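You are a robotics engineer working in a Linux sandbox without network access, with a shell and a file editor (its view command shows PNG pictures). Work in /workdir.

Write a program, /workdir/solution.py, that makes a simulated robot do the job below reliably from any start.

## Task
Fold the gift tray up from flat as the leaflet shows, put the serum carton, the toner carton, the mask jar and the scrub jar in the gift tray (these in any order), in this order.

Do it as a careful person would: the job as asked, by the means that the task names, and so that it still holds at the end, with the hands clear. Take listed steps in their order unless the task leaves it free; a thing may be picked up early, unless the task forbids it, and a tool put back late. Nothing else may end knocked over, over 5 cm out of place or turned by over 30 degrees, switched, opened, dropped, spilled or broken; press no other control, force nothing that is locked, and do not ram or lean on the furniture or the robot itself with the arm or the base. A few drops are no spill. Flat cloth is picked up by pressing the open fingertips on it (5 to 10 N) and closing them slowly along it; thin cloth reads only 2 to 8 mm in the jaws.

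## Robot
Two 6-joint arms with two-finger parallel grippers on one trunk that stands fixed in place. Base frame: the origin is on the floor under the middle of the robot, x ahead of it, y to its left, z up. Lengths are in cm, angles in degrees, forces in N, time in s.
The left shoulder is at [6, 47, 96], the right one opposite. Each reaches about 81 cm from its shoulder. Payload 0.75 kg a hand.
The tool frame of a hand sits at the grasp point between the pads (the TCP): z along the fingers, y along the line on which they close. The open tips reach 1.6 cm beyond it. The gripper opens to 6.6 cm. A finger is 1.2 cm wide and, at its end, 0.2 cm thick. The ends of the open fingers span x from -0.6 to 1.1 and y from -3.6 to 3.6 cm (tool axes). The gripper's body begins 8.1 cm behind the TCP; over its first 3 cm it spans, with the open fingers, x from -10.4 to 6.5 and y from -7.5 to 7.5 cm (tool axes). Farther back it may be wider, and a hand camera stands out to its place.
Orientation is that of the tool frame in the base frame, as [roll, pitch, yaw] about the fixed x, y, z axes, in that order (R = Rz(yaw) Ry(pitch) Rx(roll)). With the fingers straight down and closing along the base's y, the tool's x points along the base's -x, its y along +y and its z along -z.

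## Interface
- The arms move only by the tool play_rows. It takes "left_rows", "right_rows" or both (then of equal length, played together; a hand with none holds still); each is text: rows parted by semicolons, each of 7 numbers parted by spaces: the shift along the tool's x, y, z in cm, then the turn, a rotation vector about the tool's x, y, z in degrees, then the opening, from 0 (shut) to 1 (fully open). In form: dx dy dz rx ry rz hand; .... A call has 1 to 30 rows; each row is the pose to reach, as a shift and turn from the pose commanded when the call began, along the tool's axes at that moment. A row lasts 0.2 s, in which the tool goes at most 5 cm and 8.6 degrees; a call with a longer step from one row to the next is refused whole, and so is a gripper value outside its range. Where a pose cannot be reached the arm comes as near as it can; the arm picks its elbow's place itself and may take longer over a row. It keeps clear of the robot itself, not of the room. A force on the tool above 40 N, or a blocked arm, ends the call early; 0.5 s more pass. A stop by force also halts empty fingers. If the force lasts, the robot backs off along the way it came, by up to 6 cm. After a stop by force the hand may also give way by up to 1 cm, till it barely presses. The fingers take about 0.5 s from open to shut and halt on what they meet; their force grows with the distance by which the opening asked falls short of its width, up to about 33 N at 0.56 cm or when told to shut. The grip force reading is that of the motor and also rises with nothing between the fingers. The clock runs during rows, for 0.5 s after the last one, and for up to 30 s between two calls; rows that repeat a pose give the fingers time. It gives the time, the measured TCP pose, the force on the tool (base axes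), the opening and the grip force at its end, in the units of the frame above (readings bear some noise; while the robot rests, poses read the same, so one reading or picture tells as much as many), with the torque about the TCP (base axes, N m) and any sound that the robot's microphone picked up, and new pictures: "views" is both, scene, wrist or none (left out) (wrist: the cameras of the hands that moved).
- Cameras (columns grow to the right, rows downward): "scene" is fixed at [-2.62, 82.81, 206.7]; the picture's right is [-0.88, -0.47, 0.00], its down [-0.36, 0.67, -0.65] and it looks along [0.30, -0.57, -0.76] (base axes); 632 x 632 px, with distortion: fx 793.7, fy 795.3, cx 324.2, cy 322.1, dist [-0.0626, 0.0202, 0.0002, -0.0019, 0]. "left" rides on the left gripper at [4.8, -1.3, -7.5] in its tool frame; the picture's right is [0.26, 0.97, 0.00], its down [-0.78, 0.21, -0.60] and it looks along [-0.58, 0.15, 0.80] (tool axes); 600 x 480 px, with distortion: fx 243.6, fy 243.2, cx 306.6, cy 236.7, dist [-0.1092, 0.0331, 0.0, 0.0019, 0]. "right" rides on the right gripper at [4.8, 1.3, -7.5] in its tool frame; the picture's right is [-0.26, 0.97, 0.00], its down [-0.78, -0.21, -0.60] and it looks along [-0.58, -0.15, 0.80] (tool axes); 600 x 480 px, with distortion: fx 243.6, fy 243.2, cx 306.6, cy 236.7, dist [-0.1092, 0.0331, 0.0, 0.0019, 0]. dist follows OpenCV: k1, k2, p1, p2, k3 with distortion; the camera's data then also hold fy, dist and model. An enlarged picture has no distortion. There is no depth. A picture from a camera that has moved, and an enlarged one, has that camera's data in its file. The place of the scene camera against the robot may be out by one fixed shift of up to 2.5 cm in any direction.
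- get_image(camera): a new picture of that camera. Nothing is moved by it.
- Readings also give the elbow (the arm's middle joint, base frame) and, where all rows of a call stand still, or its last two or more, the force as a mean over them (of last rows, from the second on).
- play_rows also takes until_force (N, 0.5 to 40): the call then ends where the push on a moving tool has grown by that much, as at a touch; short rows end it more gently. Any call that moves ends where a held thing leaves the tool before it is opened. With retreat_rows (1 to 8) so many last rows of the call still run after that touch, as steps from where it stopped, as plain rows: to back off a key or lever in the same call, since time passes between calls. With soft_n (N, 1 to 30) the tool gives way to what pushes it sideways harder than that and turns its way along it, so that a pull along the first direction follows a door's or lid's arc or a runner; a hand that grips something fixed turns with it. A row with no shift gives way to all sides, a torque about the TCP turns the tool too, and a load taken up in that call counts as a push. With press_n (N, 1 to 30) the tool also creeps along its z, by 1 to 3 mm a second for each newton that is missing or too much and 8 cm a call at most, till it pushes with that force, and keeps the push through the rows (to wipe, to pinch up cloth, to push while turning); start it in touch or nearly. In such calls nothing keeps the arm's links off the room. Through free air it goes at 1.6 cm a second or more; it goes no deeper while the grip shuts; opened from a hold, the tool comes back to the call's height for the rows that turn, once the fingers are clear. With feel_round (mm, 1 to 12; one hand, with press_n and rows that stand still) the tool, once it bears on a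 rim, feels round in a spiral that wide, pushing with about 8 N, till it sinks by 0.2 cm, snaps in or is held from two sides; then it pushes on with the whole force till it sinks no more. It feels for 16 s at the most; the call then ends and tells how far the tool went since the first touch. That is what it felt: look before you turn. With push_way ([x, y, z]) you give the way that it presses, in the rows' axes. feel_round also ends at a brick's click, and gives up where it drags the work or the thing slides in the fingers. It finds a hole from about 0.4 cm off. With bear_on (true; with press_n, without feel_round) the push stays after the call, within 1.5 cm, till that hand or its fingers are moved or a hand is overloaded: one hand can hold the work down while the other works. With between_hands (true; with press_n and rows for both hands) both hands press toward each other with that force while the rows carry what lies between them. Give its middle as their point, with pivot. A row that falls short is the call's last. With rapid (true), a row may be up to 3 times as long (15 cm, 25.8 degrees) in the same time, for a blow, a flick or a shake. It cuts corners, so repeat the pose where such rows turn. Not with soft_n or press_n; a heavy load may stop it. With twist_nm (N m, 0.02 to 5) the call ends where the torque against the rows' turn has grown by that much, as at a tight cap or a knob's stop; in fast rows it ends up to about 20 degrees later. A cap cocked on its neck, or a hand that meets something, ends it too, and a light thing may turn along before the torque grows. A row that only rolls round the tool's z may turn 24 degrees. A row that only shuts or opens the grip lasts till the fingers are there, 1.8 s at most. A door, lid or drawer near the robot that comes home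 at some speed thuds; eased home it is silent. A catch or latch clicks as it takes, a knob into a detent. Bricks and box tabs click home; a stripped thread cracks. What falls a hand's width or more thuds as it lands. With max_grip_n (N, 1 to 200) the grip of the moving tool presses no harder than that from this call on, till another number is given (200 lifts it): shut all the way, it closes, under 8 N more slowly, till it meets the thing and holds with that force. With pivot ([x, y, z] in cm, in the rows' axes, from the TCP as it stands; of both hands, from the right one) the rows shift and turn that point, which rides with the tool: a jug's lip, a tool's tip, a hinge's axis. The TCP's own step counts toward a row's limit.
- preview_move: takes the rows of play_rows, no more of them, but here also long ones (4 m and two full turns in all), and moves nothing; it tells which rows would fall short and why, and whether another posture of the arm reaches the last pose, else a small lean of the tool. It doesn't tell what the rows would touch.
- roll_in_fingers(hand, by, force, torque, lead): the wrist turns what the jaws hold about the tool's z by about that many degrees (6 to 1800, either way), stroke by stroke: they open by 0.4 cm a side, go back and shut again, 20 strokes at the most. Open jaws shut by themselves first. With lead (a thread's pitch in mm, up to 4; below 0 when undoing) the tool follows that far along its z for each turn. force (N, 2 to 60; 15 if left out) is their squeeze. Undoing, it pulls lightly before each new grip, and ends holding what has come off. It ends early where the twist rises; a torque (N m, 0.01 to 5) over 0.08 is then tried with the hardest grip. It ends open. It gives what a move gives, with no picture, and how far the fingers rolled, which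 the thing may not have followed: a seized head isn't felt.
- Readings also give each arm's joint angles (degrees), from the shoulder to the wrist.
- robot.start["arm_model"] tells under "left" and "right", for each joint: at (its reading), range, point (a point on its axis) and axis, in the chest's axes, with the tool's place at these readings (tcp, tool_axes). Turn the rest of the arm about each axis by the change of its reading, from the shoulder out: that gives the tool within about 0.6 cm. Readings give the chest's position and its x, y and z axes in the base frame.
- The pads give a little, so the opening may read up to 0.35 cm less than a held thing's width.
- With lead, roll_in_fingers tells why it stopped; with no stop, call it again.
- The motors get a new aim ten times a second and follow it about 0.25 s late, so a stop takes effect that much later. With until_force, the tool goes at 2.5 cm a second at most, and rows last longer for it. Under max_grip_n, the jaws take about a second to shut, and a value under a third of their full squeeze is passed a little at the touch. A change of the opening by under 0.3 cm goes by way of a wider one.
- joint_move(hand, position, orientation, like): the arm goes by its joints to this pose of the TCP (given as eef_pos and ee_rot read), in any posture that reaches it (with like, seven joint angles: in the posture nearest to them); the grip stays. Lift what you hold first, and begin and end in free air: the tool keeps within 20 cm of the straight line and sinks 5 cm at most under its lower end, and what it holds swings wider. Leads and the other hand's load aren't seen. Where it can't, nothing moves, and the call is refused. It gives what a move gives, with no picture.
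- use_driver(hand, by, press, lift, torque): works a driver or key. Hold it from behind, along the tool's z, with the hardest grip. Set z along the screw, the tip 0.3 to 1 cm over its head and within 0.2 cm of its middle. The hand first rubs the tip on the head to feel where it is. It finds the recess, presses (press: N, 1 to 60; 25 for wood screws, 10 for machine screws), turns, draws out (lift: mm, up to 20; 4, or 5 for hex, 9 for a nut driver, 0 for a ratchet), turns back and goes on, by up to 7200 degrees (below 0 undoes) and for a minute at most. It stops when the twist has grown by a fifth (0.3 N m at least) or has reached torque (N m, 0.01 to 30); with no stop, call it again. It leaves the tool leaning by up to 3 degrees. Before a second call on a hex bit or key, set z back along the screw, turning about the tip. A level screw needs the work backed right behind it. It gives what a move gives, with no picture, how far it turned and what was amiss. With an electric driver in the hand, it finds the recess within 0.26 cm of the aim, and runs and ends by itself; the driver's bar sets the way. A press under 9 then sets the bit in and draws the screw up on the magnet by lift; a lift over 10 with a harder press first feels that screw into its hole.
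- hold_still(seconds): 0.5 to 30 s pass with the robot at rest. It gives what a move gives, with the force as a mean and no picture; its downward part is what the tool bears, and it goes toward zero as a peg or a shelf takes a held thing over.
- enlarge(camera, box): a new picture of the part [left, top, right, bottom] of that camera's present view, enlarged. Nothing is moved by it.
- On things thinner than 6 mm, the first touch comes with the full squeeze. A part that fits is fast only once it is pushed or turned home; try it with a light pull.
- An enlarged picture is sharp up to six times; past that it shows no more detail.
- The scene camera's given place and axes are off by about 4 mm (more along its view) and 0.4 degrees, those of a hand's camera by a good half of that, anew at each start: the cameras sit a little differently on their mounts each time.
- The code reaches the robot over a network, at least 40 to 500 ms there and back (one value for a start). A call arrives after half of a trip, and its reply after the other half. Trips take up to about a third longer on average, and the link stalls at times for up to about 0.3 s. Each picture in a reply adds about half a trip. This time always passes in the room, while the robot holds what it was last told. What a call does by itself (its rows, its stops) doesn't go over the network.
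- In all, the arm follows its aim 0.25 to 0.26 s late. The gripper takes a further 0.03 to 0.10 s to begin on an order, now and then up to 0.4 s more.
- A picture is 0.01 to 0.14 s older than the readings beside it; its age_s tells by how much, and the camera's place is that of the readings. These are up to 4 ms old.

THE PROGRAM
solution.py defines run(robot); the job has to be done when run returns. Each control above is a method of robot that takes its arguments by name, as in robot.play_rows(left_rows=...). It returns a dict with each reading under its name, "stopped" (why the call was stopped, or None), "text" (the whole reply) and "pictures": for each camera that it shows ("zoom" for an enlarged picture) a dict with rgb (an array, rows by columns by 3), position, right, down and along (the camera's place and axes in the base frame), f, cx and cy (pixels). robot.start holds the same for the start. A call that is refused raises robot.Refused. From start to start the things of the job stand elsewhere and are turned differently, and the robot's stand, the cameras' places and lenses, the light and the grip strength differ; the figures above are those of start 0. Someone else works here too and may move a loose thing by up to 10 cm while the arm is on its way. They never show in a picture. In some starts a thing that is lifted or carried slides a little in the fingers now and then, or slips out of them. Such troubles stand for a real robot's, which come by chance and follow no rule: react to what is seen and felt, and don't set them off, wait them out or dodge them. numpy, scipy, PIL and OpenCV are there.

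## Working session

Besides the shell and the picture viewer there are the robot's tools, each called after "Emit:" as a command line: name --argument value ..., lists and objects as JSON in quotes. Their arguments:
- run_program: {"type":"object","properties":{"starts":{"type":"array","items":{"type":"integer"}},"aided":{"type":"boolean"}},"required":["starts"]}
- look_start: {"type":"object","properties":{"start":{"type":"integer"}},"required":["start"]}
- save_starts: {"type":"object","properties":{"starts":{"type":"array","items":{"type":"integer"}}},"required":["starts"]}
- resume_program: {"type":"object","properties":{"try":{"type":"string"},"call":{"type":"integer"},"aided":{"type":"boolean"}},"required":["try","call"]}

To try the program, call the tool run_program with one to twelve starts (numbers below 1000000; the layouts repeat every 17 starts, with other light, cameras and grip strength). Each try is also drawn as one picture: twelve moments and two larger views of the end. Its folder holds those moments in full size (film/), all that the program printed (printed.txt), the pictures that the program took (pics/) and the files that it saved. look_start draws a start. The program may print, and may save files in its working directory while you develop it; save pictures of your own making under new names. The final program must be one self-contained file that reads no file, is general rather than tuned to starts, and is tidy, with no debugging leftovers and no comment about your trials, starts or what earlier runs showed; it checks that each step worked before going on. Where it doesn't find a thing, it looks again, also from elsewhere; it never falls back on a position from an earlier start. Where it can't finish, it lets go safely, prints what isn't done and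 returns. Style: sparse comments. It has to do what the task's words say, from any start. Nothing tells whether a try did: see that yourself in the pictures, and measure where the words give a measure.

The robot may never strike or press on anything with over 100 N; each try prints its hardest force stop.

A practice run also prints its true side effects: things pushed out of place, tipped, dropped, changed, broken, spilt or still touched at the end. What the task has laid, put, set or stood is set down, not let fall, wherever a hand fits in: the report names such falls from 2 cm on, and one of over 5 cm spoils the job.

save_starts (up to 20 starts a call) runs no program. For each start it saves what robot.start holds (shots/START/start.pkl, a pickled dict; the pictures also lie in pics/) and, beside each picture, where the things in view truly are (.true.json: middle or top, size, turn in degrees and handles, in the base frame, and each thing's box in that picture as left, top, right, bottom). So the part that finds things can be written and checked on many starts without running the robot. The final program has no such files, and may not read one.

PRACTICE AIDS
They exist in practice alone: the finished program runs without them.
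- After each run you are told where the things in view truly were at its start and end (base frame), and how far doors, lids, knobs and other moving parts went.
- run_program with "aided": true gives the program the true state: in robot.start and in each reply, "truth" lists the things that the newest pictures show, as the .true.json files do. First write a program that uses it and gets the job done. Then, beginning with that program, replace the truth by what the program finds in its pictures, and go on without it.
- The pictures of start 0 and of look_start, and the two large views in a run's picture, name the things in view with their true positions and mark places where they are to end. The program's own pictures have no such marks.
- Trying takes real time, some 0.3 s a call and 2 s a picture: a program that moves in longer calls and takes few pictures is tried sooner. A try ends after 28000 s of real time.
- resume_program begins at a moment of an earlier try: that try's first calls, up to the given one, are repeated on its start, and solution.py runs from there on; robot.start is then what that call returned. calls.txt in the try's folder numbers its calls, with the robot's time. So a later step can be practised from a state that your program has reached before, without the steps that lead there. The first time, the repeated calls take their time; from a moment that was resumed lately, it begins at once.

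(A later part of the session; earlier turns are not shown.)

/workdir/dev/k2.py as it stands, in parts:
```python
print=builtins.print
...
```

```bash
cd /workdir; cat src/c_fold.py; cat dev/aid.py; cat dev/e31.py
```

```text
# ---------------------------------------------------------------- folding

class Folder:
    """The folding moves. Places are in the tray's frame: u to the back, v to the left, z above the board."""

    def at(self, u, v, z):
        return self.tray.origin + self.tray.axes @ [u, v, z]

    def local(self, point):
        return self.tray.axes.T @ (point - self.tray.origin)

    def posture(self, side, lean, pitch=0, spin=90):
        """Leaning toward the hand's own side, pitched to the back; the jaws close along u (spin 90) or v (0)."""
        return self.tray.axes @ Rx(-side * lean) @ Ry(pitch) @ Rz(-side * spin) @ DOWN

    def tip(self, u, v, z, R, gap=0, finger=0, push=(0, 0, 0), rows=1):
        return tip(self.at(u, v, z), R, gap, finger, self.tray.axes @ push, rows)

    def go(self, side, ways, step=3.5, **options):
        return self.rig.move({side: ways}, step, **options)

    def choose(self, side, make, options):
        """The first option whose waypoints the hand reaches clear of the goods, else the clearest it reaches."""
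        best, best_room = None, -np.inf
        for option in options:
            ways = make(*option)
            if self.rig.hands[side].reaches(ways):
                room = self.room(ways)
                if room > best_room:
                    best, best_room = option, room
                if room > 0.6:
                    break
        if best is None:
            raise Trouble(f'the {SIDES[side]} hand cannot reach its work')
        return best

    def hold(self, side, u, v, lean, pitch=0, force=18, height=8, spin=90, aside=0):
        def make(lean, pitch):
            R = self.posture(side, lean, pitch, spin)
            return [self.tip(u + aside, v, height, R), self.tip(u + aside, v, 2.5, R), self.tip(u, v, 0.3, R, push=(0, 0, -6))]

        ways = make(*self.choose(side, make, [(lean + a, pitch - b) for a, b in ((0, 0), (0, 10), (5, 20), (8, 30))]))
        self.go(side, ways[:2])
        self.go(side, ways[2:], 0.7)
        z = min(self.local(self.rig.hands[side].tip())[2], 0.3)
        self.go(side, [self.tip(u, v, z - 0.15, ways[0].R, push=(0, 0, -force), rows=3)])

    def let_go(self, side, height=8):
        hand = self.rig.hands[side]
        R = hand.arm.pose(hand.goal)[1]
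        u, v, z = self.local(hand.tip())
        self.go(side, [self.tip(u, v, z, R, hand.gap), self.tip(u, v, max(z, height), R, hand.gap)])

    def start_long_walls(self):
        """With the back wall held down, lifts the blank by its front edge, takes the front wall in the jaws
        and bends it as the base comes down, so that both long creases take a set."""
        holder = RIGHT if self.tray.origin[1] < 0 else LEFT
        side, v = -holder, np.clip(-self.tray.origin[1], -7, 7)
        self.hold(holder, HALF_WIDTH + 3.3, v + holder, 30, 0, spin=0, height=4)
        v, edge, reach = v + 3 * side, -HALF_WIDTH - WALL, HALF_WIDTH * 2 + WALL

        def finger(u, z, push=(0, 0, 0), slope=8):
            return self.tip(u, v, z, self.posture(side, 20, -slope), OPEN, -side, push)

        def arc(angle, force, below=0, slope=8):
            return finger(HALF_WIDTH - reach * cos(angle) + below * sin(slope), floor + reach * sin(angle) - below * cos(slope),
                          (force * cos(angle), 0, 1.5 - force * sin(angle)), slope)

        def jaws(base, wall, gap, rows=1):
            u, z = HALF_WIDTH * (1 - 2 * cos(base)) - 2.2 * cos(wall), 0.15 + 2 * HALF_WIDTH * sin(base) + 2.2 * sin(wall)
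            return self.tip(u, v, z, self.posture(side, 20, wall - 90), gap, rows=rows)

        self.go(side, [finger(edge - 1.1, 6), finger(edge - 1.1, 2)])
        self.go(side, [finger(edge - 1.1, -0.2, (0, 0, -3))], 0.8)
        floor = self.local(self.rig.hands[side].tip(-side))[2]
        self.go(side, [finger(edge, floor, (3, 0, -3)), finger(edge, floor, (7, 0, -3))], 1)
        self.go(side, [arc(a, 7) for a in range(2, 13, 2)], 0.5)
        self.go(side, [arc(a, 7) for a in range(14, 41, 2)], 0.8)
        self.go(side, [arc(a, 3) for a in range(40, 20, -4)] + [finger(edge - 1, 4.5), finger(edge - 0.5, 0.7, slope=15)], 1.6)
        self.go(side, [arc(10, 4, 2.8, 15)] + [arc(a, 4, 2.8, np.interp(a, [10, 40], [15, 20])) for a in range(14, 55, 4)], 0.9)
        self.go(side, [jaws(54, 70, 0, 6), jaws(54, 70, 0, 4)])
        self.go(side, [jaws(b, w, 0) for b, w in ((50, 80), (42, 92), (32, 104), (20, 115))], 1)
        self.go(side, [jaws(22, 90, 0), jaws(24, 72, 0), jaws(24, 72, 4, 4)], 1)
        self.go(side, [self.tip(-8.5, v, 14, self.posture(side, 20, -15), 4)])
        self.let_go(holder, 6)

    def plow(self, side, wall, v, angle, lean, slope=15):
        """Carries the raised edge of a long wall up on the pad of the outer finger and pushes the wall over."""
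        hand, finger = self.rig.hands[side], wall * side
        R = self.posture(side, lean, wall * slope)

        def way(u, z, push=(0, 0)):
            return self.tip(wall * u, v, z, R, OPEN, finger, (-wall * push[0], 0, push[1]))

        start = max(0.15, WALL * sin(angle) - 1.5)
        ways = []
        for a in np.arange(angle, 90 - slope, 6):
            below = min(1.5, WALL * sin(a) - start + 0.15, 0.8 + (a - angle) / 40 + start)
            z = 0.15 + WALL * sin(a) - below
            lift = 0 if a == angle else np.interp(a, [10, 50], [4, 0])
            ways.append(way(HALF_WIDTH + WALL * cos(a) - below * np.tan(np.radians(slope)), z, (np.interp(a, [12, 30], [7, 4]), lift)))
        for a in range(85, 116, 10):
            ways.append(way(HALF_WIDTH + 3.6 * cos(a) + 0.15, 0.15 + 3.6 * sin(a), (4 * sin(a), 4 * cos(a))))
        return ways, [way(7.5, 3.8), way(11.8, 3.8), way(11.8, 7)]

    def crease(self, side, wall, v):
        """Presses a half raised long wall nearly flat onto the base, so that it stands upright when let go."""
        def make(lean, pitch):
            R = self.posture(side, lean, wall * pitch)

            def on(a, force, rows=1):
                return self.tip(wall * (HALF_WIDTH + 4.2 * cos(a) + 0.2 * sin(a)), v, 0.15 + 4.2 * sin(a) - 0.2 * cos(a), R,
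                                push=(-wall * force * sin(a), 0, force * cos(a)), rows=rows)

            return ([self.tip(wall * 12.8, v, 7, R), self.tip(wall * 12.8, v, 2, R)] + [on(a, 4) for a in range(40, 141, 10)]
                    + [on(150, 15), on(156, 29), on(157, 29, 30)] + [on(a, 0) for a in (140, 120, 100, 80)] + [self.tip(wall * 9, v, 8, R)])

        ways = make(*self.choose(side, make, [(20, 12), (28, 12), (28, 5), (35, 0)]))
        self.go(side, ways[:2])
        self.go(side, ways[2:-5], 1)
        self.go(side, ways[-5:], 1.6)

    def fold_wall(self, wall):
        angle = self.tray.angle['wall', wall]
        side = wall * (RIGHT if self.tray.origin[1] < 0 else LEFT)
        edge = HALF_WIDTH + WALL * cos(angle)

        def make(v, lean):
            ways, back = self.plow(side, wall, v, angle, lean)
            down = [self.tip(wall * (edge + 1), v, z, ways[0].R, OPEN, wall * side) for z in (7, 2.5, 0.2)]
            return down + ways + back

        v, lean = self.choose(side, make, [(side * v, lean) for v in (6, 9, 3, 0, 11, -3) for lean in (20, 30)])
        ways = make(v, lean)
        self.hold(-side, -1.5 * wall, v - 7 * side, 30, -5 * wall)
        if angle < 38:
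            self.go(side, ways[:2])
            self.go(side, ways[2:4], 0.8)
            self.go(side, ways[4:-3], 0.8)
            self.go(side, ways[-3:])
        self.crease(side, wall, v)
        self.let_go(-side)

    def fold_ear(self, side, wall):
        """Sweeps an ear round its crease with the inner finger and pinches it against its wall."""
        def make(lean, pitch):
            R, slant = self.posture(side, lean, pitch), np.tan(np.radians(pitch))

            def sweep(u, v, gap, z=1.6, more=0):
                return self.tip(wall * u + slant * (z - 3), side * v, z, self.posture(side, lean + more, pitch), gap, -wall * side)

            def pinch(gap, rows):
                return self.tip(wall * HALF_WIDTH + slant * 1.8, side * 8, 1.8, R, gap, rows=rows)

            return [sweep(10.3, 9.5, 0, 7), sweep(10.3, 9.5, 0),
                    sweep(10.5, 13.3, 0), sweep(9.5, 15.2, 0), sweep(7.2, 15.9, 2), sweep(4.9, 15.2, 5),
                    sweep(3.4, 13, 6), sweep(3.2, 11, 6), sweep(3.6, 9, 5), sweep(4.4, 8, 3.8),
                    pinch(2.4, 1), pinch(2, 2), pinch(2, 1),
                    sweep(4.4, 8, 3.7), sweep(3.2, 7, 5, 2, 3), sweep(3, 5.5, 5.5, 4, 7), sweep(3.4, 7, 6, 7.5, 7), sweep(3.4, 12, 6, 10)]

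        ways = make(*self.choose(side, make, [(20, 0), (25, -5), (30, -10), (35, -15), (35, -25)]))
        self.go(side, ways[:1])
        self.hold(-side, wall * 6.1, -side * 7, 20, force=8, height=9, aside=-wall * 1.5)
        self.go(side, ways[1:2])
        self.go(side, ways[2:6], 1)
        self.go(side, ways[6:10], 1)
        self.go(side, ways[10:13], 1)
        self.go(side, ways[13:], 1.2)
        self.let_go(-side, 9)

    def end_way(self, side, v, z, lean, gap, finger, push=(0, 0), rows=1, pitch=0):
        """A fingertip over the tray's middle line, with the jaws closing along it; push is inward and upward."""
        return self.tip(0, side * v, z, self.posture(side, lean, pitch, 0), gap, finger * side, (0, -side * push[0], push[1]), rows)

    def start_flap(self, side):
        """Takes an ear in the jaws and tips the tray over that end, so that the board bends the flap."""
        def make(wall, lean):
            pivot = self.at(0, side * HALF_LENGTH, 0)
            grip = self.tip(wall * 4.3, side * 12.35, 1.8, self.posture(side, lean, 0, 0))

            def tipped(angle, force=5, rows=1):
                Q = self.tray.axes @ Rx(-side * angle) @ self.tray.axes.T
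                return Way(pivot + Q @ (grip.p - pivot), Q @ grip.R, 0, -force * UP, rows=rows)

            return ([Way(grip.p + z * UP, grip.R, 4) for z in (6, 0)] + [tipped(0, 0, 5)]
                    + [tipped(a) for a in np.linspace(4, 48 - lean, 12)] + [tipped(48 - lean, rows=5)]
                    + [tipped(a, 3) for a in np.linspace(48 - lean, 0, 10)] + [Way(grip.p, grip.R, 2, rows=4), Way(grip.p + 8 * UP, grip.R, 2)])

        ways = make(*self.choose(side, make, [(FRONT, 0), (BACK, 0), (FRONT, 5)]))
        self.rig.move({side: ways[:1], -side: [self.tip(0, -side * 28, 20, self.posture(-side, 15))]})
        self.go(side, ways[1:3], 2)
        self.go(side, ways[3:16])
        self.go(side, ways[16:-2])
        self.go(side, ways[-2:])

    def square_wall(self, side, wall):
        """Nudges a long wall upright."""
        def make(lean, pitch):
            R = self.posture(side, lean, wall * pitch)
            return [self.tip(wall * u, side * 8, z, R, push=(-wall * force, 0, 0)) for u, z, force in
                    ((10, 6.5, 0), (10, 4, 0), (7.4, 4, 2), (7.4, 4, 2), (10, 4, 0), (10, 6.5, 0))]

        ways = make(*self.choose(side, make, [(20, 15), (25, 8), (30, 0), (35, -10)]))
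        self.go(side, ways[:2])
        self.go(side, ways[2:4], 0.7)
        self.go(side, ways[4:], 2)

    def raise_flap(self, side):
        """Carries the flap's edge up on the pad of the outer finger and bends the flap over the ears."""
        def way(v, z, lean=30, push=(0, 0), rows=1):
            return self.end_way(side, v, z, lean, OPEN, 1, push, rows)

        def over(a, force, rows=1):
            return way(HALF_LENGTH - 1.65 * sin(a) + 0.15 * cos(a), 5.3 + 1.65 * cos(a) + 0.15 * sin(a), 30, (force * cos(a) + 1, -force * sin(a)), rows)

        def on(a):
            r = np.interp(a, [0, 10, 25, 60], [reach, reach - 0.5, min(reach - 0.8, 8.6), 7])
            squeeze = np.interp(a, [0, 30, 50], [3, 2, 0])
            return way(HALF_LENGTH + r * cos(a) + 0.2 * sin(a), 0.15 + r * sin(a), 30,
                       (squeeze * cos(a) + 1.5 * sin(a), 1.5 * cos(a) - squeeze * sin(a)))

        v, z = self.tray.flap_edge(side)
        reach = v - z * np.tan(np.radians(30)) - HALF_LENGTH
        self.go(side, [way(max(v, 22) + 1.2, 12), way(max(v, 22) + 1.2, 2)])
        self.go(side, [way(max(v, 22) + 1.2, 0.1), way(HALF_LENGTH + reach, 0.1, 30, (3, 0))], 0.7)
        self.go(side, [on(a) for a in range(3, 31, 3)], 0.6)
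        self.go(side, [on(a) for a in range(35, 86, 5)], 0.8)
        self.go(side, [over(a, 6) for a in range(0, 106, 15)] + [over(105, 6, 6)], 0.4)
        self.go(side, [way(11, 6.3), way(12.5, 7.8), way(16, 8), way(20, 9), way(21, 12)], 1.2)

    def roll_over(self, side):
        def inner(v, z, lean, gap, push=(0, 0), rows=1):
            return self.end_way(side, v, z, lean, gap, -1, push, rows, pitch)

        def straddle(v, z, lean, push, rows=1, squeeze=0):
            gap = (12.7 - v) / cos(lean) if lean > 0 else (12.7 - v) * cos(lean) + (5.3 - z) * sin(lean)
            return inner(v, z, lean, max(0, gap - squeeze), push, rows)

        def outer(a, force):
            return self.end_way(side, HALF_LENGTH + 4 * cos(a) + 0.15, 0.15 + 4 * sin(a), 38, OPEN, 1, (force * sin(a), force * cos(a)))

        pitch, = self.choose(side, lambda pitch: [self.end_way(side, 8.5, z, -4, 3.6, -1, pitch=pitch) for z in (0.3, 9)],
                             [(0,), (-6,), (-12,), (-18,)])
        if self.tray.angle['top', side] + self.tray.angle['inner', side] < 68:
            self.go(side, [inner(22, 13, 22, 0), inner(22, 5.5, 22, 0)])
            self.go(side, [inner(16, 6, 22, 0, (1, 0)), inner(12.7, 6.9, 22, 0, (3, 0))], 1)
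            self.go(side, [inner(11.5, 6.9, 22, 2, (4, -1)), inner(10.3, 6.5, 22, 3.2, (3, -2)), inner(9.3, 6, 22, 4.2, (3, -3))], 0.6)
        else:
            self.go(side, [self.end_way(side, v, z, 38, OPEN, 1) for v, z in ((20, 11), (20, 5), (18, 2.5))])
            self.go(side, [outer(a, 3) for a in range(35, 91, 11)], 0.6)
        self.go(side, [straddle(8.7, 5.4, 22, (3, -3)), straddle(8.7, 4.5, 16, (3, -3)), straddle(8.9, 3.7, 8, (3, -3)),
                       straddle(9.2, 2.8, 2, (3, -3)), straddle(9.3, 1.6, -2, (2, -3)), straddle(9.3, 0.4, -3, (2, -3))], 0.4)
        self.go(side, [straddle(10, 0.45, -3, (1, 1)), straddle(10.6, 0.55, -3, (1, 2), 2, 0.3), straddle(11.3, 0.6, -3, (1, 2), 2, 0.4),
                       straddle(11.8, 0.6, -2, (1, 1), 3, 0.7)], 0.4)
        self.go(side, [inner(11.65, 0.6, -1, 1.1, rows=3), inner(11.65, 1.4, 0, 1.1, rows=3)])
        self.go(side, [inner(12.2, 1.4, 0, 0, rows=7)], max_grip_n=9)
        self.go(side, [inner(12.2, 0.5, 0, 0, (0, -18), 5)])
        self.go(side, [inner(11.6, 0.8, 0, 1.3, rows=3), inner(8.6, 1, 0, OPEN, rows=4), inner(8.6, 9, 0, OPEN)], max_grip_n=200)

    def seat_tabs(self, side):
        """Presses on the top of a closed end wall, which drives its tabs home."""
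        def make(pitch):
            return [self.tip(0, side * 11.5, z, self.posture(side, -4, pitch)) for z in (9, 6.5)]

        ways = make(*self.choose(side, make, [(0,), (-8,), (-16,), (-24,)]))
        R = ways[0].R
        self.go(side, ways)
        text = self.go(side, [self.tip(0, side * 11.5, 5.2, R, push=(0, 0, -force)) for force in (3, 15)], 0.5)
        self.go(side, [self.tip(0, side * 11.5, 9, R)])
        return text

    def pull(self, distance):
        """Draws the flat blank toward the robot by the back edges of both end flaps."""
        def both(u, z):
            return {side: [self.tip(u, side * 21, z, self.posture(side, 20, -12))] for side in SIDES}

        self.rig.move(both(8.2, 9))
        self.rig.move(both(8.2, 2))
        self.rig.move(both(8.2, -0.1), 0.6)
        self.rig.move(both(6.8 - distance, -0.1), 1)
        self.rig.move(both(7.5 - distance, 9))

    def fold_end(self, side):
        self.start_flap(side)
        self.look()
        self.rig.move({-side: [self.tip(0, -side * 12, 13, self.posture(-side, 15, 0, 0))], side: [self.tip(0, side * 14, 13, self.posture(side, 20))]})
        self.hold(-side, 0, -side * 5, 20, spin=0, height=9)
        for wall in FRONT, BACK:
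            self.square_wall(side, wall)
        self.glance()
        self.raise_flap(side)
        self.peek(side)
        self.roll_over(side)
        self.let_go(-side, 9)
        self.go(-side, [self.tip(0, -side * 14, 13, self.posture(-side, 20, 0, 0))])
        self.seat_tabs(side)

    def look(self):
        self.rig.move({side: [self.tip(0, side * 17, 20, self.posture(side, 10), OPEN)] for side in SIDES})
        self.glance(LEFT, RIGHT)

    def peek(self, side):
        self.go(side, [self.tip(0, side * 19, 16, self.posture(side, 15, 0, 0), OPEN)])
        self.glance(side)
import pickle
np.set_printoptions(precision=1, suppress=True, linewidth=200)
import builtins
def print(*a,**k):
    with open('log.txt','a') as f: builtins.print(*a,file=f)
KEYS={'front wall':('wall',-1),'back wall':('wall',1)}
for s,n in SIDES.items():
    KEYS.update({n+' front ear':('ear',s,-1),n+' back ear':('ear',s,1),n+' outer wall':('outer',s),n+' wall top':('top',s),n+' inner wall':('inner',s)})
class DevRig(Rig):
    def __init__(S,robot):
        if 'arm_model' not in robot.start: robot.start['arm_model']=ARM_MODEL
        Rig.__init__(S,robot); S.truth={}; S.n=0; S.upd(robot.start); S.job=None
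        S.sc=robot.start.get('pictures',{}).get('scene') or {k:np.array(v) if isinstance(v,list) else v for k,v in SCENE.items()}
    def upd(S,r):
        for t in r.get('truth') or []: S.truth[t['name']]=t
    def call(S,control,**a):
        r=Rig.call(S,control,**a); S.n+=1; S.upd(r)
        for l in r['text'].split('\n'):
            if not re.match(r'(time|left|right|chest|stops so far|taken|[0-9.]+ times|$)',l): print('   >>',l[:200])
        return r
    def ang(S):
        if 'gift tray' not in S.truth: return ''
        T=S.truth['gift tray']
        return ' '.join(f"{''.join(w[0] for w in n.split()[2:])}={t['now']:.0f}" for n,t in sorted(S.truth.items()) if abs(t.get('now',0))>1.5)+f" T{T['centre'][0]},{T['centre'][1]},{T['yaw']+90:.0f}"
    def move(S,ways,step=3.5,**o):
        import sys
        f=sys._getframe(1)
        while f.f_code.co_name in('go',): f=f.f_back
        try: return Rig.move(S,ways,step,**o)
        finally:
            for s in ways:
                H=S.hands[s]
                print(f'[{S.n}] {f.f_code.co_name} {H.name[0]} {S.job.local(H.tip(-1))}{S.job.local(H.tip(1)) if H.width>0.3 else ""} e{H.p-H.arm.pose(H.goal)[0]} F{H.force.round()} q5={H.q[4]:.0f}',S.ang())
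    def zoom(S,P,half):
        c=S.sc; d=np.array(P,float)-c['position']; z=d@c['along']
        u=c['cx']+c['f']*(d@c['right'])/z; v=c['cy']+c['f']*(d@c['down'])/z; r=c['f']*half/z
        return S.call('enlarge',camera='scene',box=[int(max(0,u-r)),int(max(0,v-r)),int(min(631,u+r)),int(min(631,v+r))])
class Aided(Folder):
    PICS=False
    def __init__(S,robot,rig=None):
        S.rig=(rig or DevRig)(robot); S.rig.job=S
        if 'gift tray' not in S.rig.truth: S.rig.call('get_image',camera='scene')
        S.k=0; S.glance()
    def glance(S,*sides):
        if sides and not S.PICS and not hasattr(S.rig,'low'):
            print('glance',S.rig.ang())
        if sides and S.PICS:
            pics={'scene':S.rig.zoom(S.at(0,0,2),30)['pictures']['zoom']}
            for s in sides: pics[s]=S.rig.call('get_image',camera=SIDES[s])['pictures'][SIDES[s]]
            pickle.dump(dict(pics=pics,hands={s:(H.p,H.R,H.width) for s,H in S.rig.hands.items()},truth=S.rig.truth,call=S.rig.n),open(f'g{S.k:02d}.pkl','wb')); S.k+=1
            print('glance',S.k-1,S.rig.ang())
        T=S.rig.truth['gift tray']; c=np.array([*T['centre'][:2],74.8]); S.tray=Tray(c,T['yaw']+90)
        if T['centre'][2]>75.3: S.tray.origin[0]-=7.15*(1-cos(T['tilt']))
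        for n,k in KEYS.items(): S.tray.angle[k]=S.rig.truth.get('gift tray '+n,{}).get('now',0)
    def room(S,ways): return 9
def resync(S,side,holding=False):
    H=S.rig.hands[side]
    if not holding:
        S.rig.jump(side,Way(H.p+[0,0,0.5],H.R,H.gap))
def run(robot):
    S=Aided(robot)
    for s in SIDES: S.rig.jump(s,S.tip(0,s*17,20,S.posture(s,10)))
    S.look()
    x=S.tray.origin[0]
    if x>42.5:
        S.pull(np.clip(x-40,4.6,8.85)); S.look()
    S.start_long_walls()
    for w in (FRONT,BACK):
        S.look(); S.fold_wall(w)
    for s in (-1,1):
        for w in (FRONT,BACK):
            S.look(); S.fold_ear(s,w)
    for s in (-1,1):
        S.look(); S.fold_end(s)
    S.look()
```

```bash
cd /workdir; cat /tmp/lst2.py; python3 /tmp/lst2.py; cat dev/fake.py dev/k2.py; python3 -c "
import json
d=json.load(open('shots/9/pics/000_scene.true.json'))
for t in (d if isinstance(d,list) else d['things']): print(t)
" | cut -c1-400
```

```text
import json,pickle,numpy as np
for i in range(17):
    T={}
    for c in ['left','right','scene']:
        for t in json.load(open(f'shots/{i}/pics/000_{c}.true.json'))['things']: T[t['name']]=t
    d=pickle.load(open(f'shots/{i}/start.pkl','rb'))
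    c=np.array(T['gift tray']['centre']); a=np.radians(T['gift tray']['yaw']+90)
    s=f"{i:2d} T {c[0]:.1f} {c[1]:5.1f} {T['gift tray']['yaw']+90:+.0f} cam {np.round(d['pictures']['scene']['position']).astype(int)}"
    for n in ['serum carton','mask jar','toner carton','scrub jar']:
        if n not in T: s+=f' | {n[:3]} ?'; continue
        e=np.array(T[n]['centre'])-c
        s+=f" | {n[:3]} {e[0]*np.cos(a)+e[1]*np.sin(a):5.1f} {-e[0]*np.sin(a)+e[1]*np.cos(a):5.1f} z{T[n]['centre'][2]:.1f}"+(f" {T[n]['yaw']%180:3.0f}" if 'cart' in n else '')
    print(s)
 0 T 51.9   1.5 +0 cam [ -3  83 207] | ser   6.7  27.1 z76.5 174 | mas   5.7  34.3 z76.8 | ton  15.0 -32.4 z76.5 141 | scr -10.3 -24.7 z76.8
 1 T 45.1   3.4 +1 cam [ 17 -67 140] | ser  14.0  32.9 z76.5 134 | mas   2.3  37.7 z76.4 | ton  13.9 -31.5 z76.5 104 | scr -11.4 -25.3 z76.8
 2 T 50.0   5.8 +0 cam [ 22 -92 170] | ser  14.5  30.5 z76.5 155 | mas   2.9  36.8 z76.6 | ton  12.3 -34.2 z76.5 155 | scr -11.5 -35.5 z76.8
 3 T 50.0  -3.4 -1 cam [ 19 -87 184] | ser  16.6  23.5 z76.5  68 | mas  -9.5  32.4 z76.8 | ton  12.0 -29.2 z76.5 122 | scr -12.1 -29.4 z76.8
 4 T 39.2   6.1 +2 cam [ 19 -68 145] | ser  -9.0  35.8 z76.5  84 | mas  17.4  20.0 z76.8 | ton  -8.4 -33.6 z76.5  68 | scr  18.1 -10.5 z76.8
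 5 T 39.6  -3.1 -1 cam [ 24 -77 136] | ser   0.4  37.7 z76.2 177 | mas  12.7  26.0 z76.8 | ton  16.8  -9.5 z76.5  96 | scr   4.4 -31.7 z76.8
 6 T 46.1  -2.9 +2 cam [ 25 -75 138] | ser  10.8  27.7 z76.5  85 | mas  -1.4  27.1 z76.8 | ton  16.4 -14.4 z76.5  83 | scr   3.4 -35.0 z76.8
 7 T 38.6  -2.1 +0 cam [ 12 -47 164] | ser  -5.6  37.7 z76.3  27 | mas   9.6  34.9 z76.8 | ton   9.1 -36.4 z76.5 137 | scr  13.9 -22.8 z76.8
 8 T 39.5   7.0 +0 cam [-18 -76 222] | ser  14.7  37.7 z76.2 179 | mas   2.2  29.9 z76.8 | ton  18.0 -25.8 z76.5  60 | scr  17.8 -10.8 z76.8
 9 T 40.9 -10.8 +2 cam [  11 -116  154] | ser   9.7  34.4 z76.5  82 | mas -12.4  23.0 z76.8 | ton  16.3  -2.9 z76.5  77 | scr -14.0 -32.0 z76.8
10 T 39.9   2.4 -1 cam [-30 -69 223] | ser  -8.4  38.1 z76.3 158 | mas   9.0  41.2 z76.0 | ton  17.7 -21.4 z76.5 108 | scr  18.0  -5.0 z76.8
11 T 40.8  -5.7 +2 cam [ 23 -77 136] | ser  17.9  19.0 z76.5  62 | mas  -8.6  37.0 z76.5 | ton  13.9 -26.2 z76.5 173 | scr   3.0 -28.4 z76.8
12 T 39.4   7.7 +1 cam [ 21 -63 150] | ser  18.2  30.0 z76.5  66 | mas  15.8  16.8 z76.8 | ton  13.9 -32.4 z76.5   9 | scr  -8.1 -36.9 z76.6
13 T 39.0  -5.0 +1 cam [ 15  58 162] | ser   4.9  36.9 z76.4 145 | mas  -8.2  41.5 z76.0 | ton  18.5   3.5 z76.5 132 | scr  -8.0 -26.9 z76.8
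14 T 45.8  -4.2 +2 cam [ 14 -53 163] | ser  15.4  31.4 z76.5  41 | mas   3.4  30.4 z76.8 | ton  14.6 -30.3 z76.5 122 | scr -11.6 -30.3 z76.8
15 T 46.1   6.9 -1 cam [ 27 -14 177] | ser   1.6  37.6 z76.4  86 | mas  17.1  22.1 z76.8 | ton   4.3 -30.2 z76.5 117 | scr  16.5 -20.2 z76.8
16 T 43.8  -9.3 +1 cam [ 26 -11 182] | ser  -1.8  42.2 z75.7   3 | mas -11.5  30.7 z76.8 | ton  16.7 -21.5 z76.5  92 | scr  16.6 -31.9 z76.8
import sys,json,pickle,glob
from scipy.spatial import cKDTree
class FakeRobot:
    class Refused(Exception): pass
    def __init__(S,i):
        S.start=pickle.load(open(f'/workdir/shots/{i}/start.pkl','rb'))
        S.start['truth']=[t for f in glob.glob(f'/workdir/shots/{i}/pics/*.true.json') for t in json.load(open(f))['things']]
class FakeRig(DevRig):
    low={}; why={}
    def put(S,H,q,gap):
        H.q=H.goal=q; H.p,H.R=H.arm.pose(q); H.width=H.gap=gap
    def jump(S,side,way):
        H=S.hands[side]; q=H.arm.solve(way.p,way.R,H.arm.at)
        if q is None: raise Trouble('jump')
        S.put(H,q,H.gap)
    def call(S,*a,**k): return {}
    def move(S,ways,step=3.5,**o):
        f=sys._getframe(1)
        while f.f_code.co_name in('go',): f=f.f_back
        name=f.f_back.f_code.co_name+'.'+f.f_code.co_name+':'+str(f.f_lineno)
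        paths={s:S.hands[s].plan(w,step) for s,w in ways.items()}
        for i in range(max(map(len,paths.values()))):
            for s,p in paths.items():
                q,gap,w=p[min(i,len(p)-1)]; S.put(S.hands[s],q,gap)
            if i%2: continue
            A,B=[hand_points(H.p,H.R,H.gap) for H in S.hands.values()]
            d=cKDTree(A).query(B)[0].min(); q5=min(S.hands[s].q[4] for s in ways)
            x=min((P[P[:,2]<96][:,0].min() if (P[:,2]<96).any() else 99) for P in (A,B))
            o=S.low.get(name,(99,99,99)); S.low[name]=(min(o[0],d),min(o[1],q5),min(o[2],x))
            if d<o[0]:
                dd,ii=cKDTree(A).query(B); j=dd.argmin(); HA,HB=S.hands.values()
                S.why[name]=(i,max(map(len,paths.values())),HA.R.T@(A[ii[j]]-HA.p),HB.R.T@(B[j]-HB.p),S.job.local(HA.tip()),S.job.local(HB.tip()))
        return ''
print=builtins.print
import traceback
def trial(i,x,y):
    r=FakeRobot(i)
    for t in r.start['truth']:
        if t['name']=='gift tray': t['centre'][0]=x; t['centre'][1]=y
    S=Aided(r,FakeRig); S.glance=lambda *a: None
    bad=[]
    def do(f,*a):
        try: S.look(); f(*a)
        except Trouble as e: bad.append('.'.join([f.name for f in traceback.extract_tb(e.__traceback__)][1:3])+str(a))
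    for s in SIDES: S.rig.jump(s,S.tip(0,s*14,14,S.posture(s,20)))
    do(S.start_long_walls)
    for w in (-1,1):
        S.tray.angle['wall',w]=20; do(S.fold_wall,w)
    for s in (-1,1):
        for w in (-1,1): do(S.fold_ear,s,w)
    for s in (-1,1):
        S.tray.angle['outer',s]=12; do(S.fold_end,s)
    return bad

for x,y in eval(sys.argv[1]):
    FakeRig.low={}
    b=trial(7,x,y)
    print(x,y,b,np.round(np.min(list(FakeRig.low.values()),0),1),flush=True)
    for k,v in FakeRig.low.items():
        if v[0]<2 or v[1]<14: print('  ',k,np.round(v,1),*FakeRig.why[k])
{'name': 'gift tray', 'centre': [40.9, -10.8, 74.9], 'size': [25.1, 14.3, 0.3], 'yaw': -88.0, 'tilt': 0, 'foot_top_z': [74.8, 75.1], 'box': [267, 296, 387, 391]}
{'name': 'serum carton', 'centre': [49.4, 23.9, 76.5], 'size': [10.0, 3.5, 3.5], 'yaw': 82.0, 'tilt': 0, 'foot_top_z': [74.8, 78.3], 'box': [310, 219, 331, 255]}
{'name': 'gift tray inside', 'top': [41.3, -10.8, 75.1], 'size': [20.7, 11.6], 'yaw': -88.0}
{'name': 'toner carton', 'centre': [57.3, -13.1, 76.5], 'size': [10.0, 3.5, 3.5], 'yaw': 77.0, 'tilt': 0, 'foot_top_z': [74.8, 78.3], 'box': [402, 302, 431, 350]}
{'name': 'mask jar', 'centre': [27.7, 11.8, 76.8], 'size': [4.5, 4.5, 4.0], 'yaw': 101.0, 'tilt': 0, 'foot_top_z': [74.8, 78.8], 'box': [216, 262, 240, 291]}
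{'name': 'scrub jar', 'centre': [28.0, -43.3, 76.8], 'size': [4.5, 4.5, 4.0], 'yaw': -46.0, 'tilt': 0, 'foot_top_z': [74.8, 78.8], 'box': [278, 454, 312, 497]}
{'name': 'gift tray left front ear', 'centre': [30.8, 4.3, 74.9], 'handles': [[31.1, 7.0, 74.9]], 'moves': 'turns', 'axis': [1.0, 0.04, 0.0], 'pivot': [30.7, 1.1, 74.9], 'now': 0.0, 'shut_open': [90.0, 0.0], 'box': [239, 292, 266, 314]}
{'name': 'gift tray right front ear', 'centre': [32.0, -26.6, 74.9], 'handles': [[32.5, -29.3, 74.9]], 'moves': 'turns', 'axis': [-1.0, -0.04, 0.0], 'pivot': [31.6, -23.4, 74.9], 'now': 0.0, 'shut_open': [90.0, 0.0], 'box': [275, 389, 314, 421]}
{'name': 'gift tray right outer wall', 'centre': [41.5, -25.9, 74.9], 'moves': 'turns', 'axis': [-1.0, -0.04, 0.0], 'pivot': [41.4, -23.4, 74.9], 'now': 0.0, 'shut_open': [90.0, 0.0], 'box': [305, 373, 401, 411]}
{'name': 'gift tray right wall top', 'centre': [41.6, -28.8, 74.9], 'moves': 'turns', 'axis': [-1.0, -0.04, 0.0], 'pivot': [41.6, -28.5, 74.9], 'now': 0.0, 'shut_open': [90.0, 0.0], 'box': [316, 393, 399, 413]}
{'name': 'gift tray right inner wall', 'centre': [41.7, -31.6, 74.9], 'handles': [[41.8, -33.4, 74.9]], 'moves': 'turns', 'axis': [-1.0, -0.04, 0.0], 'pivot': [41.6, -29.1, 74.9], 'now': 0.0, 'shut_open': [90.0, 0.0], 'box': [317, 395, 409, 434]}
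{'name': 'gift tray front wall', 'centre': [31.2, -11.2, 74.9], 'moves': 'turns', 'axis': [-0.04, 1.0, 0.0], 'pivot': [33.8, -11.1, 74.9], 'now': 0.0, 'shut_open': [90.0, 0.0], 'box': [241, 309, 304, 396]}
{'name': 'gift tray left wall top', 'centre': [40.3, 7.2, 74.9], 'moves': 'turns', 'axis': [1.0, 0.04, 0.0], 'pivot': [40.3, 6.9, 74.9], 'now': 0.0, 'shut_open': [90.0, 0.0], 'box': [262, 282, 330, 294]}
{'name': 'gift tray left outer wall', 'centre': [40.4, 4.4, 74.9], 'moves': 'turns', 'axis': [1.0, 0.04, 0.0], 'pivot': [40.5, 1.8, 74.9], 'now': 0.0, 'shut_open': [90.0, 0.0], 'box': [260, 283, 340, 309]}
{'name': 'gift tray left inner wall', 'centre': [40.2, 10.1, 74.9], 'handles': [[40.1, 11.8, 74.9]], 'moves': 'turns', 'axis': [1.0, 0.04, 0.0], 'pivot': [40.3, 7.6, 74.9], 'now': 0.0, 'shut_open': [90.0, 0.0], 'box': [257, 269, 329, 293]}
{'name': 'blue work board', 'centre': [42.9, -10.7, 74.4], 'size': [72.0, 36.0, 0.8], 'yaw': -88.0, 'tilt': 0, 'foot_top_z': [74.0, 74.8], 'box': [200, 234, 526, 513]}
```

View /workdir/start0/pics/000_scene.png

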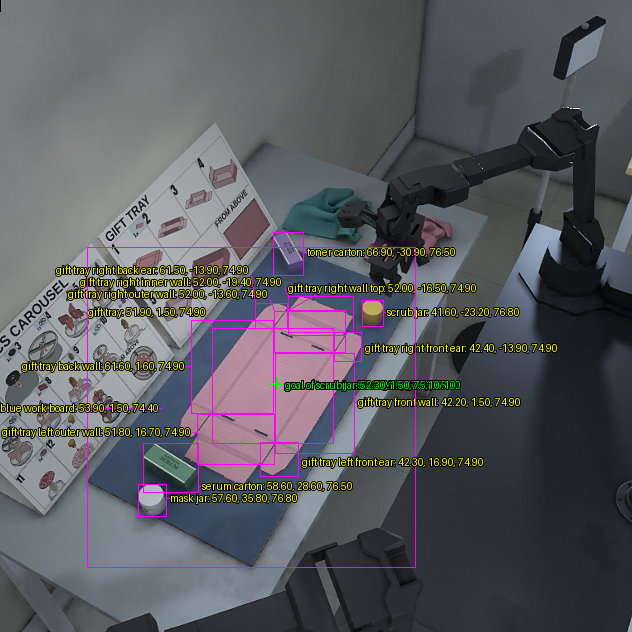

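```bash
cd /workdir; python3 - <<'E'
import pickle,json,glob,numpy as np
d=pickle.load(open('shots/3/start.pkl','rb'))
print(d['arm_model']['left'])
names=set()
for i in (0,3,5,9,13,15):
    T={}
    for c in ['left','right','scene']:
        for t in json.load(open(f'shots/{i}/pics/000_{c}.true.json'))['things']: T[t['name']]=t
    print(i,T['gift tray']['centre'])
    for n,t in T.items():
        if not re.match('gift tray|serum|mask|toner|scrub|blue',n) if (re:=__import__('re')) else 0: print('   ',{k:v for k,v in t.items() if k!='box'})
E
W=260 ./pr 058_start7 'raise|roll|glance' | tail -20; cat runs/058_start7/printed.txt | tail -30
```

```text
{'at': [53.89, 26.18, 0.0, 67.94, 0.0, 87.26, 53.57], 'range': [[-175.0, 175.0], [-104.0, 70.0], [0.0, 0.0], [2.0, 178.0], [-175.0, 175.0], [-105.0, 126.0], [-175.0, 175.0]], 'point': [[6.0, 47.0, -4.8], [6.0, 47.0, 0.0], [6.0, 47.0, 0.0], [16.95, 31.99, 24.29], [28.71, 15.87, 22.86], [34.59, 7.82, 22.14], [34.44, 8.02, 11.67]], 'axis': [[0.0, 0.0, -1.0], [0.8078, 0.5894, 0.0], [0.0, 0.0, 0.0], [0.8078, 0.5894, 0.0], [-0.5879, 0.8058, 0.0719], [0.8078, 0.5894, 0.0], [0.0142, -0.0195, 0.9997]], 'slides': [False, False, False, False, False, False, False], 'tcp': [34.31, 8.2, 2.17], 'tool_axes': [[-0.9999, 0.0046, 0.0135], [0.0048, 0.9998, 0.0194], [-0.0134, 0.0195, -0.9997]]}
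0 [51.9, 1.5, 74.9]
3 [50.0, -3.4, 74.9]
5 [39.6, -3.1, 74.9]
9 [40.9, -10.8, 74.9]
13 [39.0, -5.0, 74.9]
15 [46.1, 6.9, 74.9]
glance T38.6,-2.1,0
glance bw=21 fw=43 T39.2,-2.2,0
glance bw=21 fw=95 lfe=-44 rfe=-44 T39.3,-2.1,0
glance bw=95 fw=95 lbe=-44 lfe=-44 rbe=-44 rfe=-44 T39.2,-2.2,0
glance bw=95 fw=83 lbe=-44 lfe=-40 rbe=-44 rfe=88 T39.1,-2.1,2
glance bw=84 fw=83 lbe=-38 lfe=-40 rbe=86 rfe=88 T39.7,-2.3,0
glance bw=84 fw=82 lbe=-38 lfe=93 rbe=86 rfe=88 T40.1,-2.5,-3
glance bw=83 fw=82 lbe=90 lfe=93 rbe=86 rfe=88 T40.5,-2.1,0
glance bw=83 fw=84 lbe=90 lfe=92 rbe=85 rfe=83 row=20 T38.6,-2.2,6
[102] raise_flap r [0.2 -24 1.9][0.2 -18.3 5.2] e[0.2 -0 -0.1] F[2 0 2.] bw=91 fw=90 lbe=90 lfe=92 rbe=85 rfe=83 row=15 T38.6,-2.3,6
[103] raise_flap r [-0.1 -20.1 0.3][0.1 -14.5 3.7] e[-0.1 0.8 0.2] F[-4 -3 2.] bw=91 fw=90 lbe=90 lfe=92 rbe=85 rfe=83 row=20 T38.6,-2.3,6
[104] raise_flap r [-0.3 -18.4 4 ][-0.1 -12.7 7.4] e[-0.3 0.7 0.1] F[0 -0 -4.] bw=90 fw=90 lbe=90 lfe=92 rbe=86 rfe=84 riw=4 row=38 rwt=4 T38.6,-2.3,6
[105] raise_flap r [-0.1 -13.1 7.1][-0.1 -7.4 10.5] e[-0.1 0.2 0 ] F[-5 -4 1.] bw=89 fw=90 lbe=90 lfe=92 rbe=89 rfe=89 riw=4 row=84 rwt=5 T38.6,-2.3,6
[106] raise_flap r [-0.3 -10.5 4.9][-0.5 -4.9 8.1] e[-0.4 0.3 -0.1] F[-0 2 10.] bw=89 fw=90 lbe=90 lfe=92 rbe=89 rfe=89 riw=10 row=85 rwt=96 T38.6,-2.3,6
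[107] raise_flap r [-0 -20.9 11.9][-0 -15.2 15.2] e[-0 0.1 -0.1] F[-1 0 -4.] bw=89 fw=88 lbe=90 lfe=92 rbe=89 rfe=89 row=47 rwt=51 T38.6,-2.3,6
glance bw=89 fw=88 lbe=90 lfe=92 rbe=89 rfe=89 row=47 rwt=51 T38.6,-2.3,6
[109] roll_over r [-0.1 -22.1 5.5] e[-0.1 -0.1 -0 ] F[1 1 2.] bw=89 fw=88 lbe=90 lfe=92 rbe=87 rfe=89 row=47 rwt=51 T38.6,-2.3,6
[110] roll_over r [-0.3 -11.7 7.2] e[-0.4 0.9 0.3] F[-6 -5 1.] bw=89 fw=88 lbe=90 lfe=92 rbe=89 rfe=88 row=76 rwt=56 T38.6,-2.3,6
[111] roll_over r [-0.4 -11.9 5.3][-0.4 -8.1 7 ] e[-0.5 1.2 0.9] F[-7 -7 15.] bw=89 fw=88 lbe=90 lfe=92 rbe=90 rfe=90 row=90 rwt=70 T38.6,-2.3,6
[112] roll_over r [0 -11.5 5.3][0.1 -6.7 5.6] e[-0.1 0 -0.1] F[2 3 6.] bw=89 fw=88 lbe=90 lfe=92 rbe=96 rfe=95 riw=2 row=85 rwt=96 T38.6,-2.3,6
Traceback (most recent call last):
  File "solution.py", line 662, in run
    S.look(); S.fold_end(s)
              ~~~~~~~~~~^^^
  File "solution.py", line 575, in fold_end
    self.roll_over(side)
    ~~~~~~~~~~~~~~^^^^^^
  File "solution.py", line 533, in roll_over
    self.go(side, [straddle(8.7, 5.4, 22, (3, -3)), straddle(8.7, 4.5, 16, (3, -3)), straddle(8.9, 3.7, 8, (3, -3)),
    ~~~~~~~^^^^^^^^^^^^^^^^^^^^^^^^^^^^^^^^^^^^^^^^^^^^^^^^^^^^^^^^^^^^^^^^^^^^^^^^^^^^^^^^^^^^^^^^^^^^^^^^^^^^^^^^^
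  File "solution.py", line 302, in go
    return self.rig.move({side: ways}, step, **options)
           ~~~~~~~~~~~~~^^^^^^^^^^^^^^^^^^^^^^^^^^^^^^^
  File "solution.py", line 617, in move
    try: return Rig.move(S,ways,step,**o)
                ~~~~~~~~^^^^^^^^^^^^^^^^^
  File "solution.py", line 253, in move
    raise Trouble(stopped)
<run_path>.Trouble: stopped in row 12 (right hand): the force on the tool passed its limit at 40 N (the readings are from after the stop); the commanded pose is now the measured one
```

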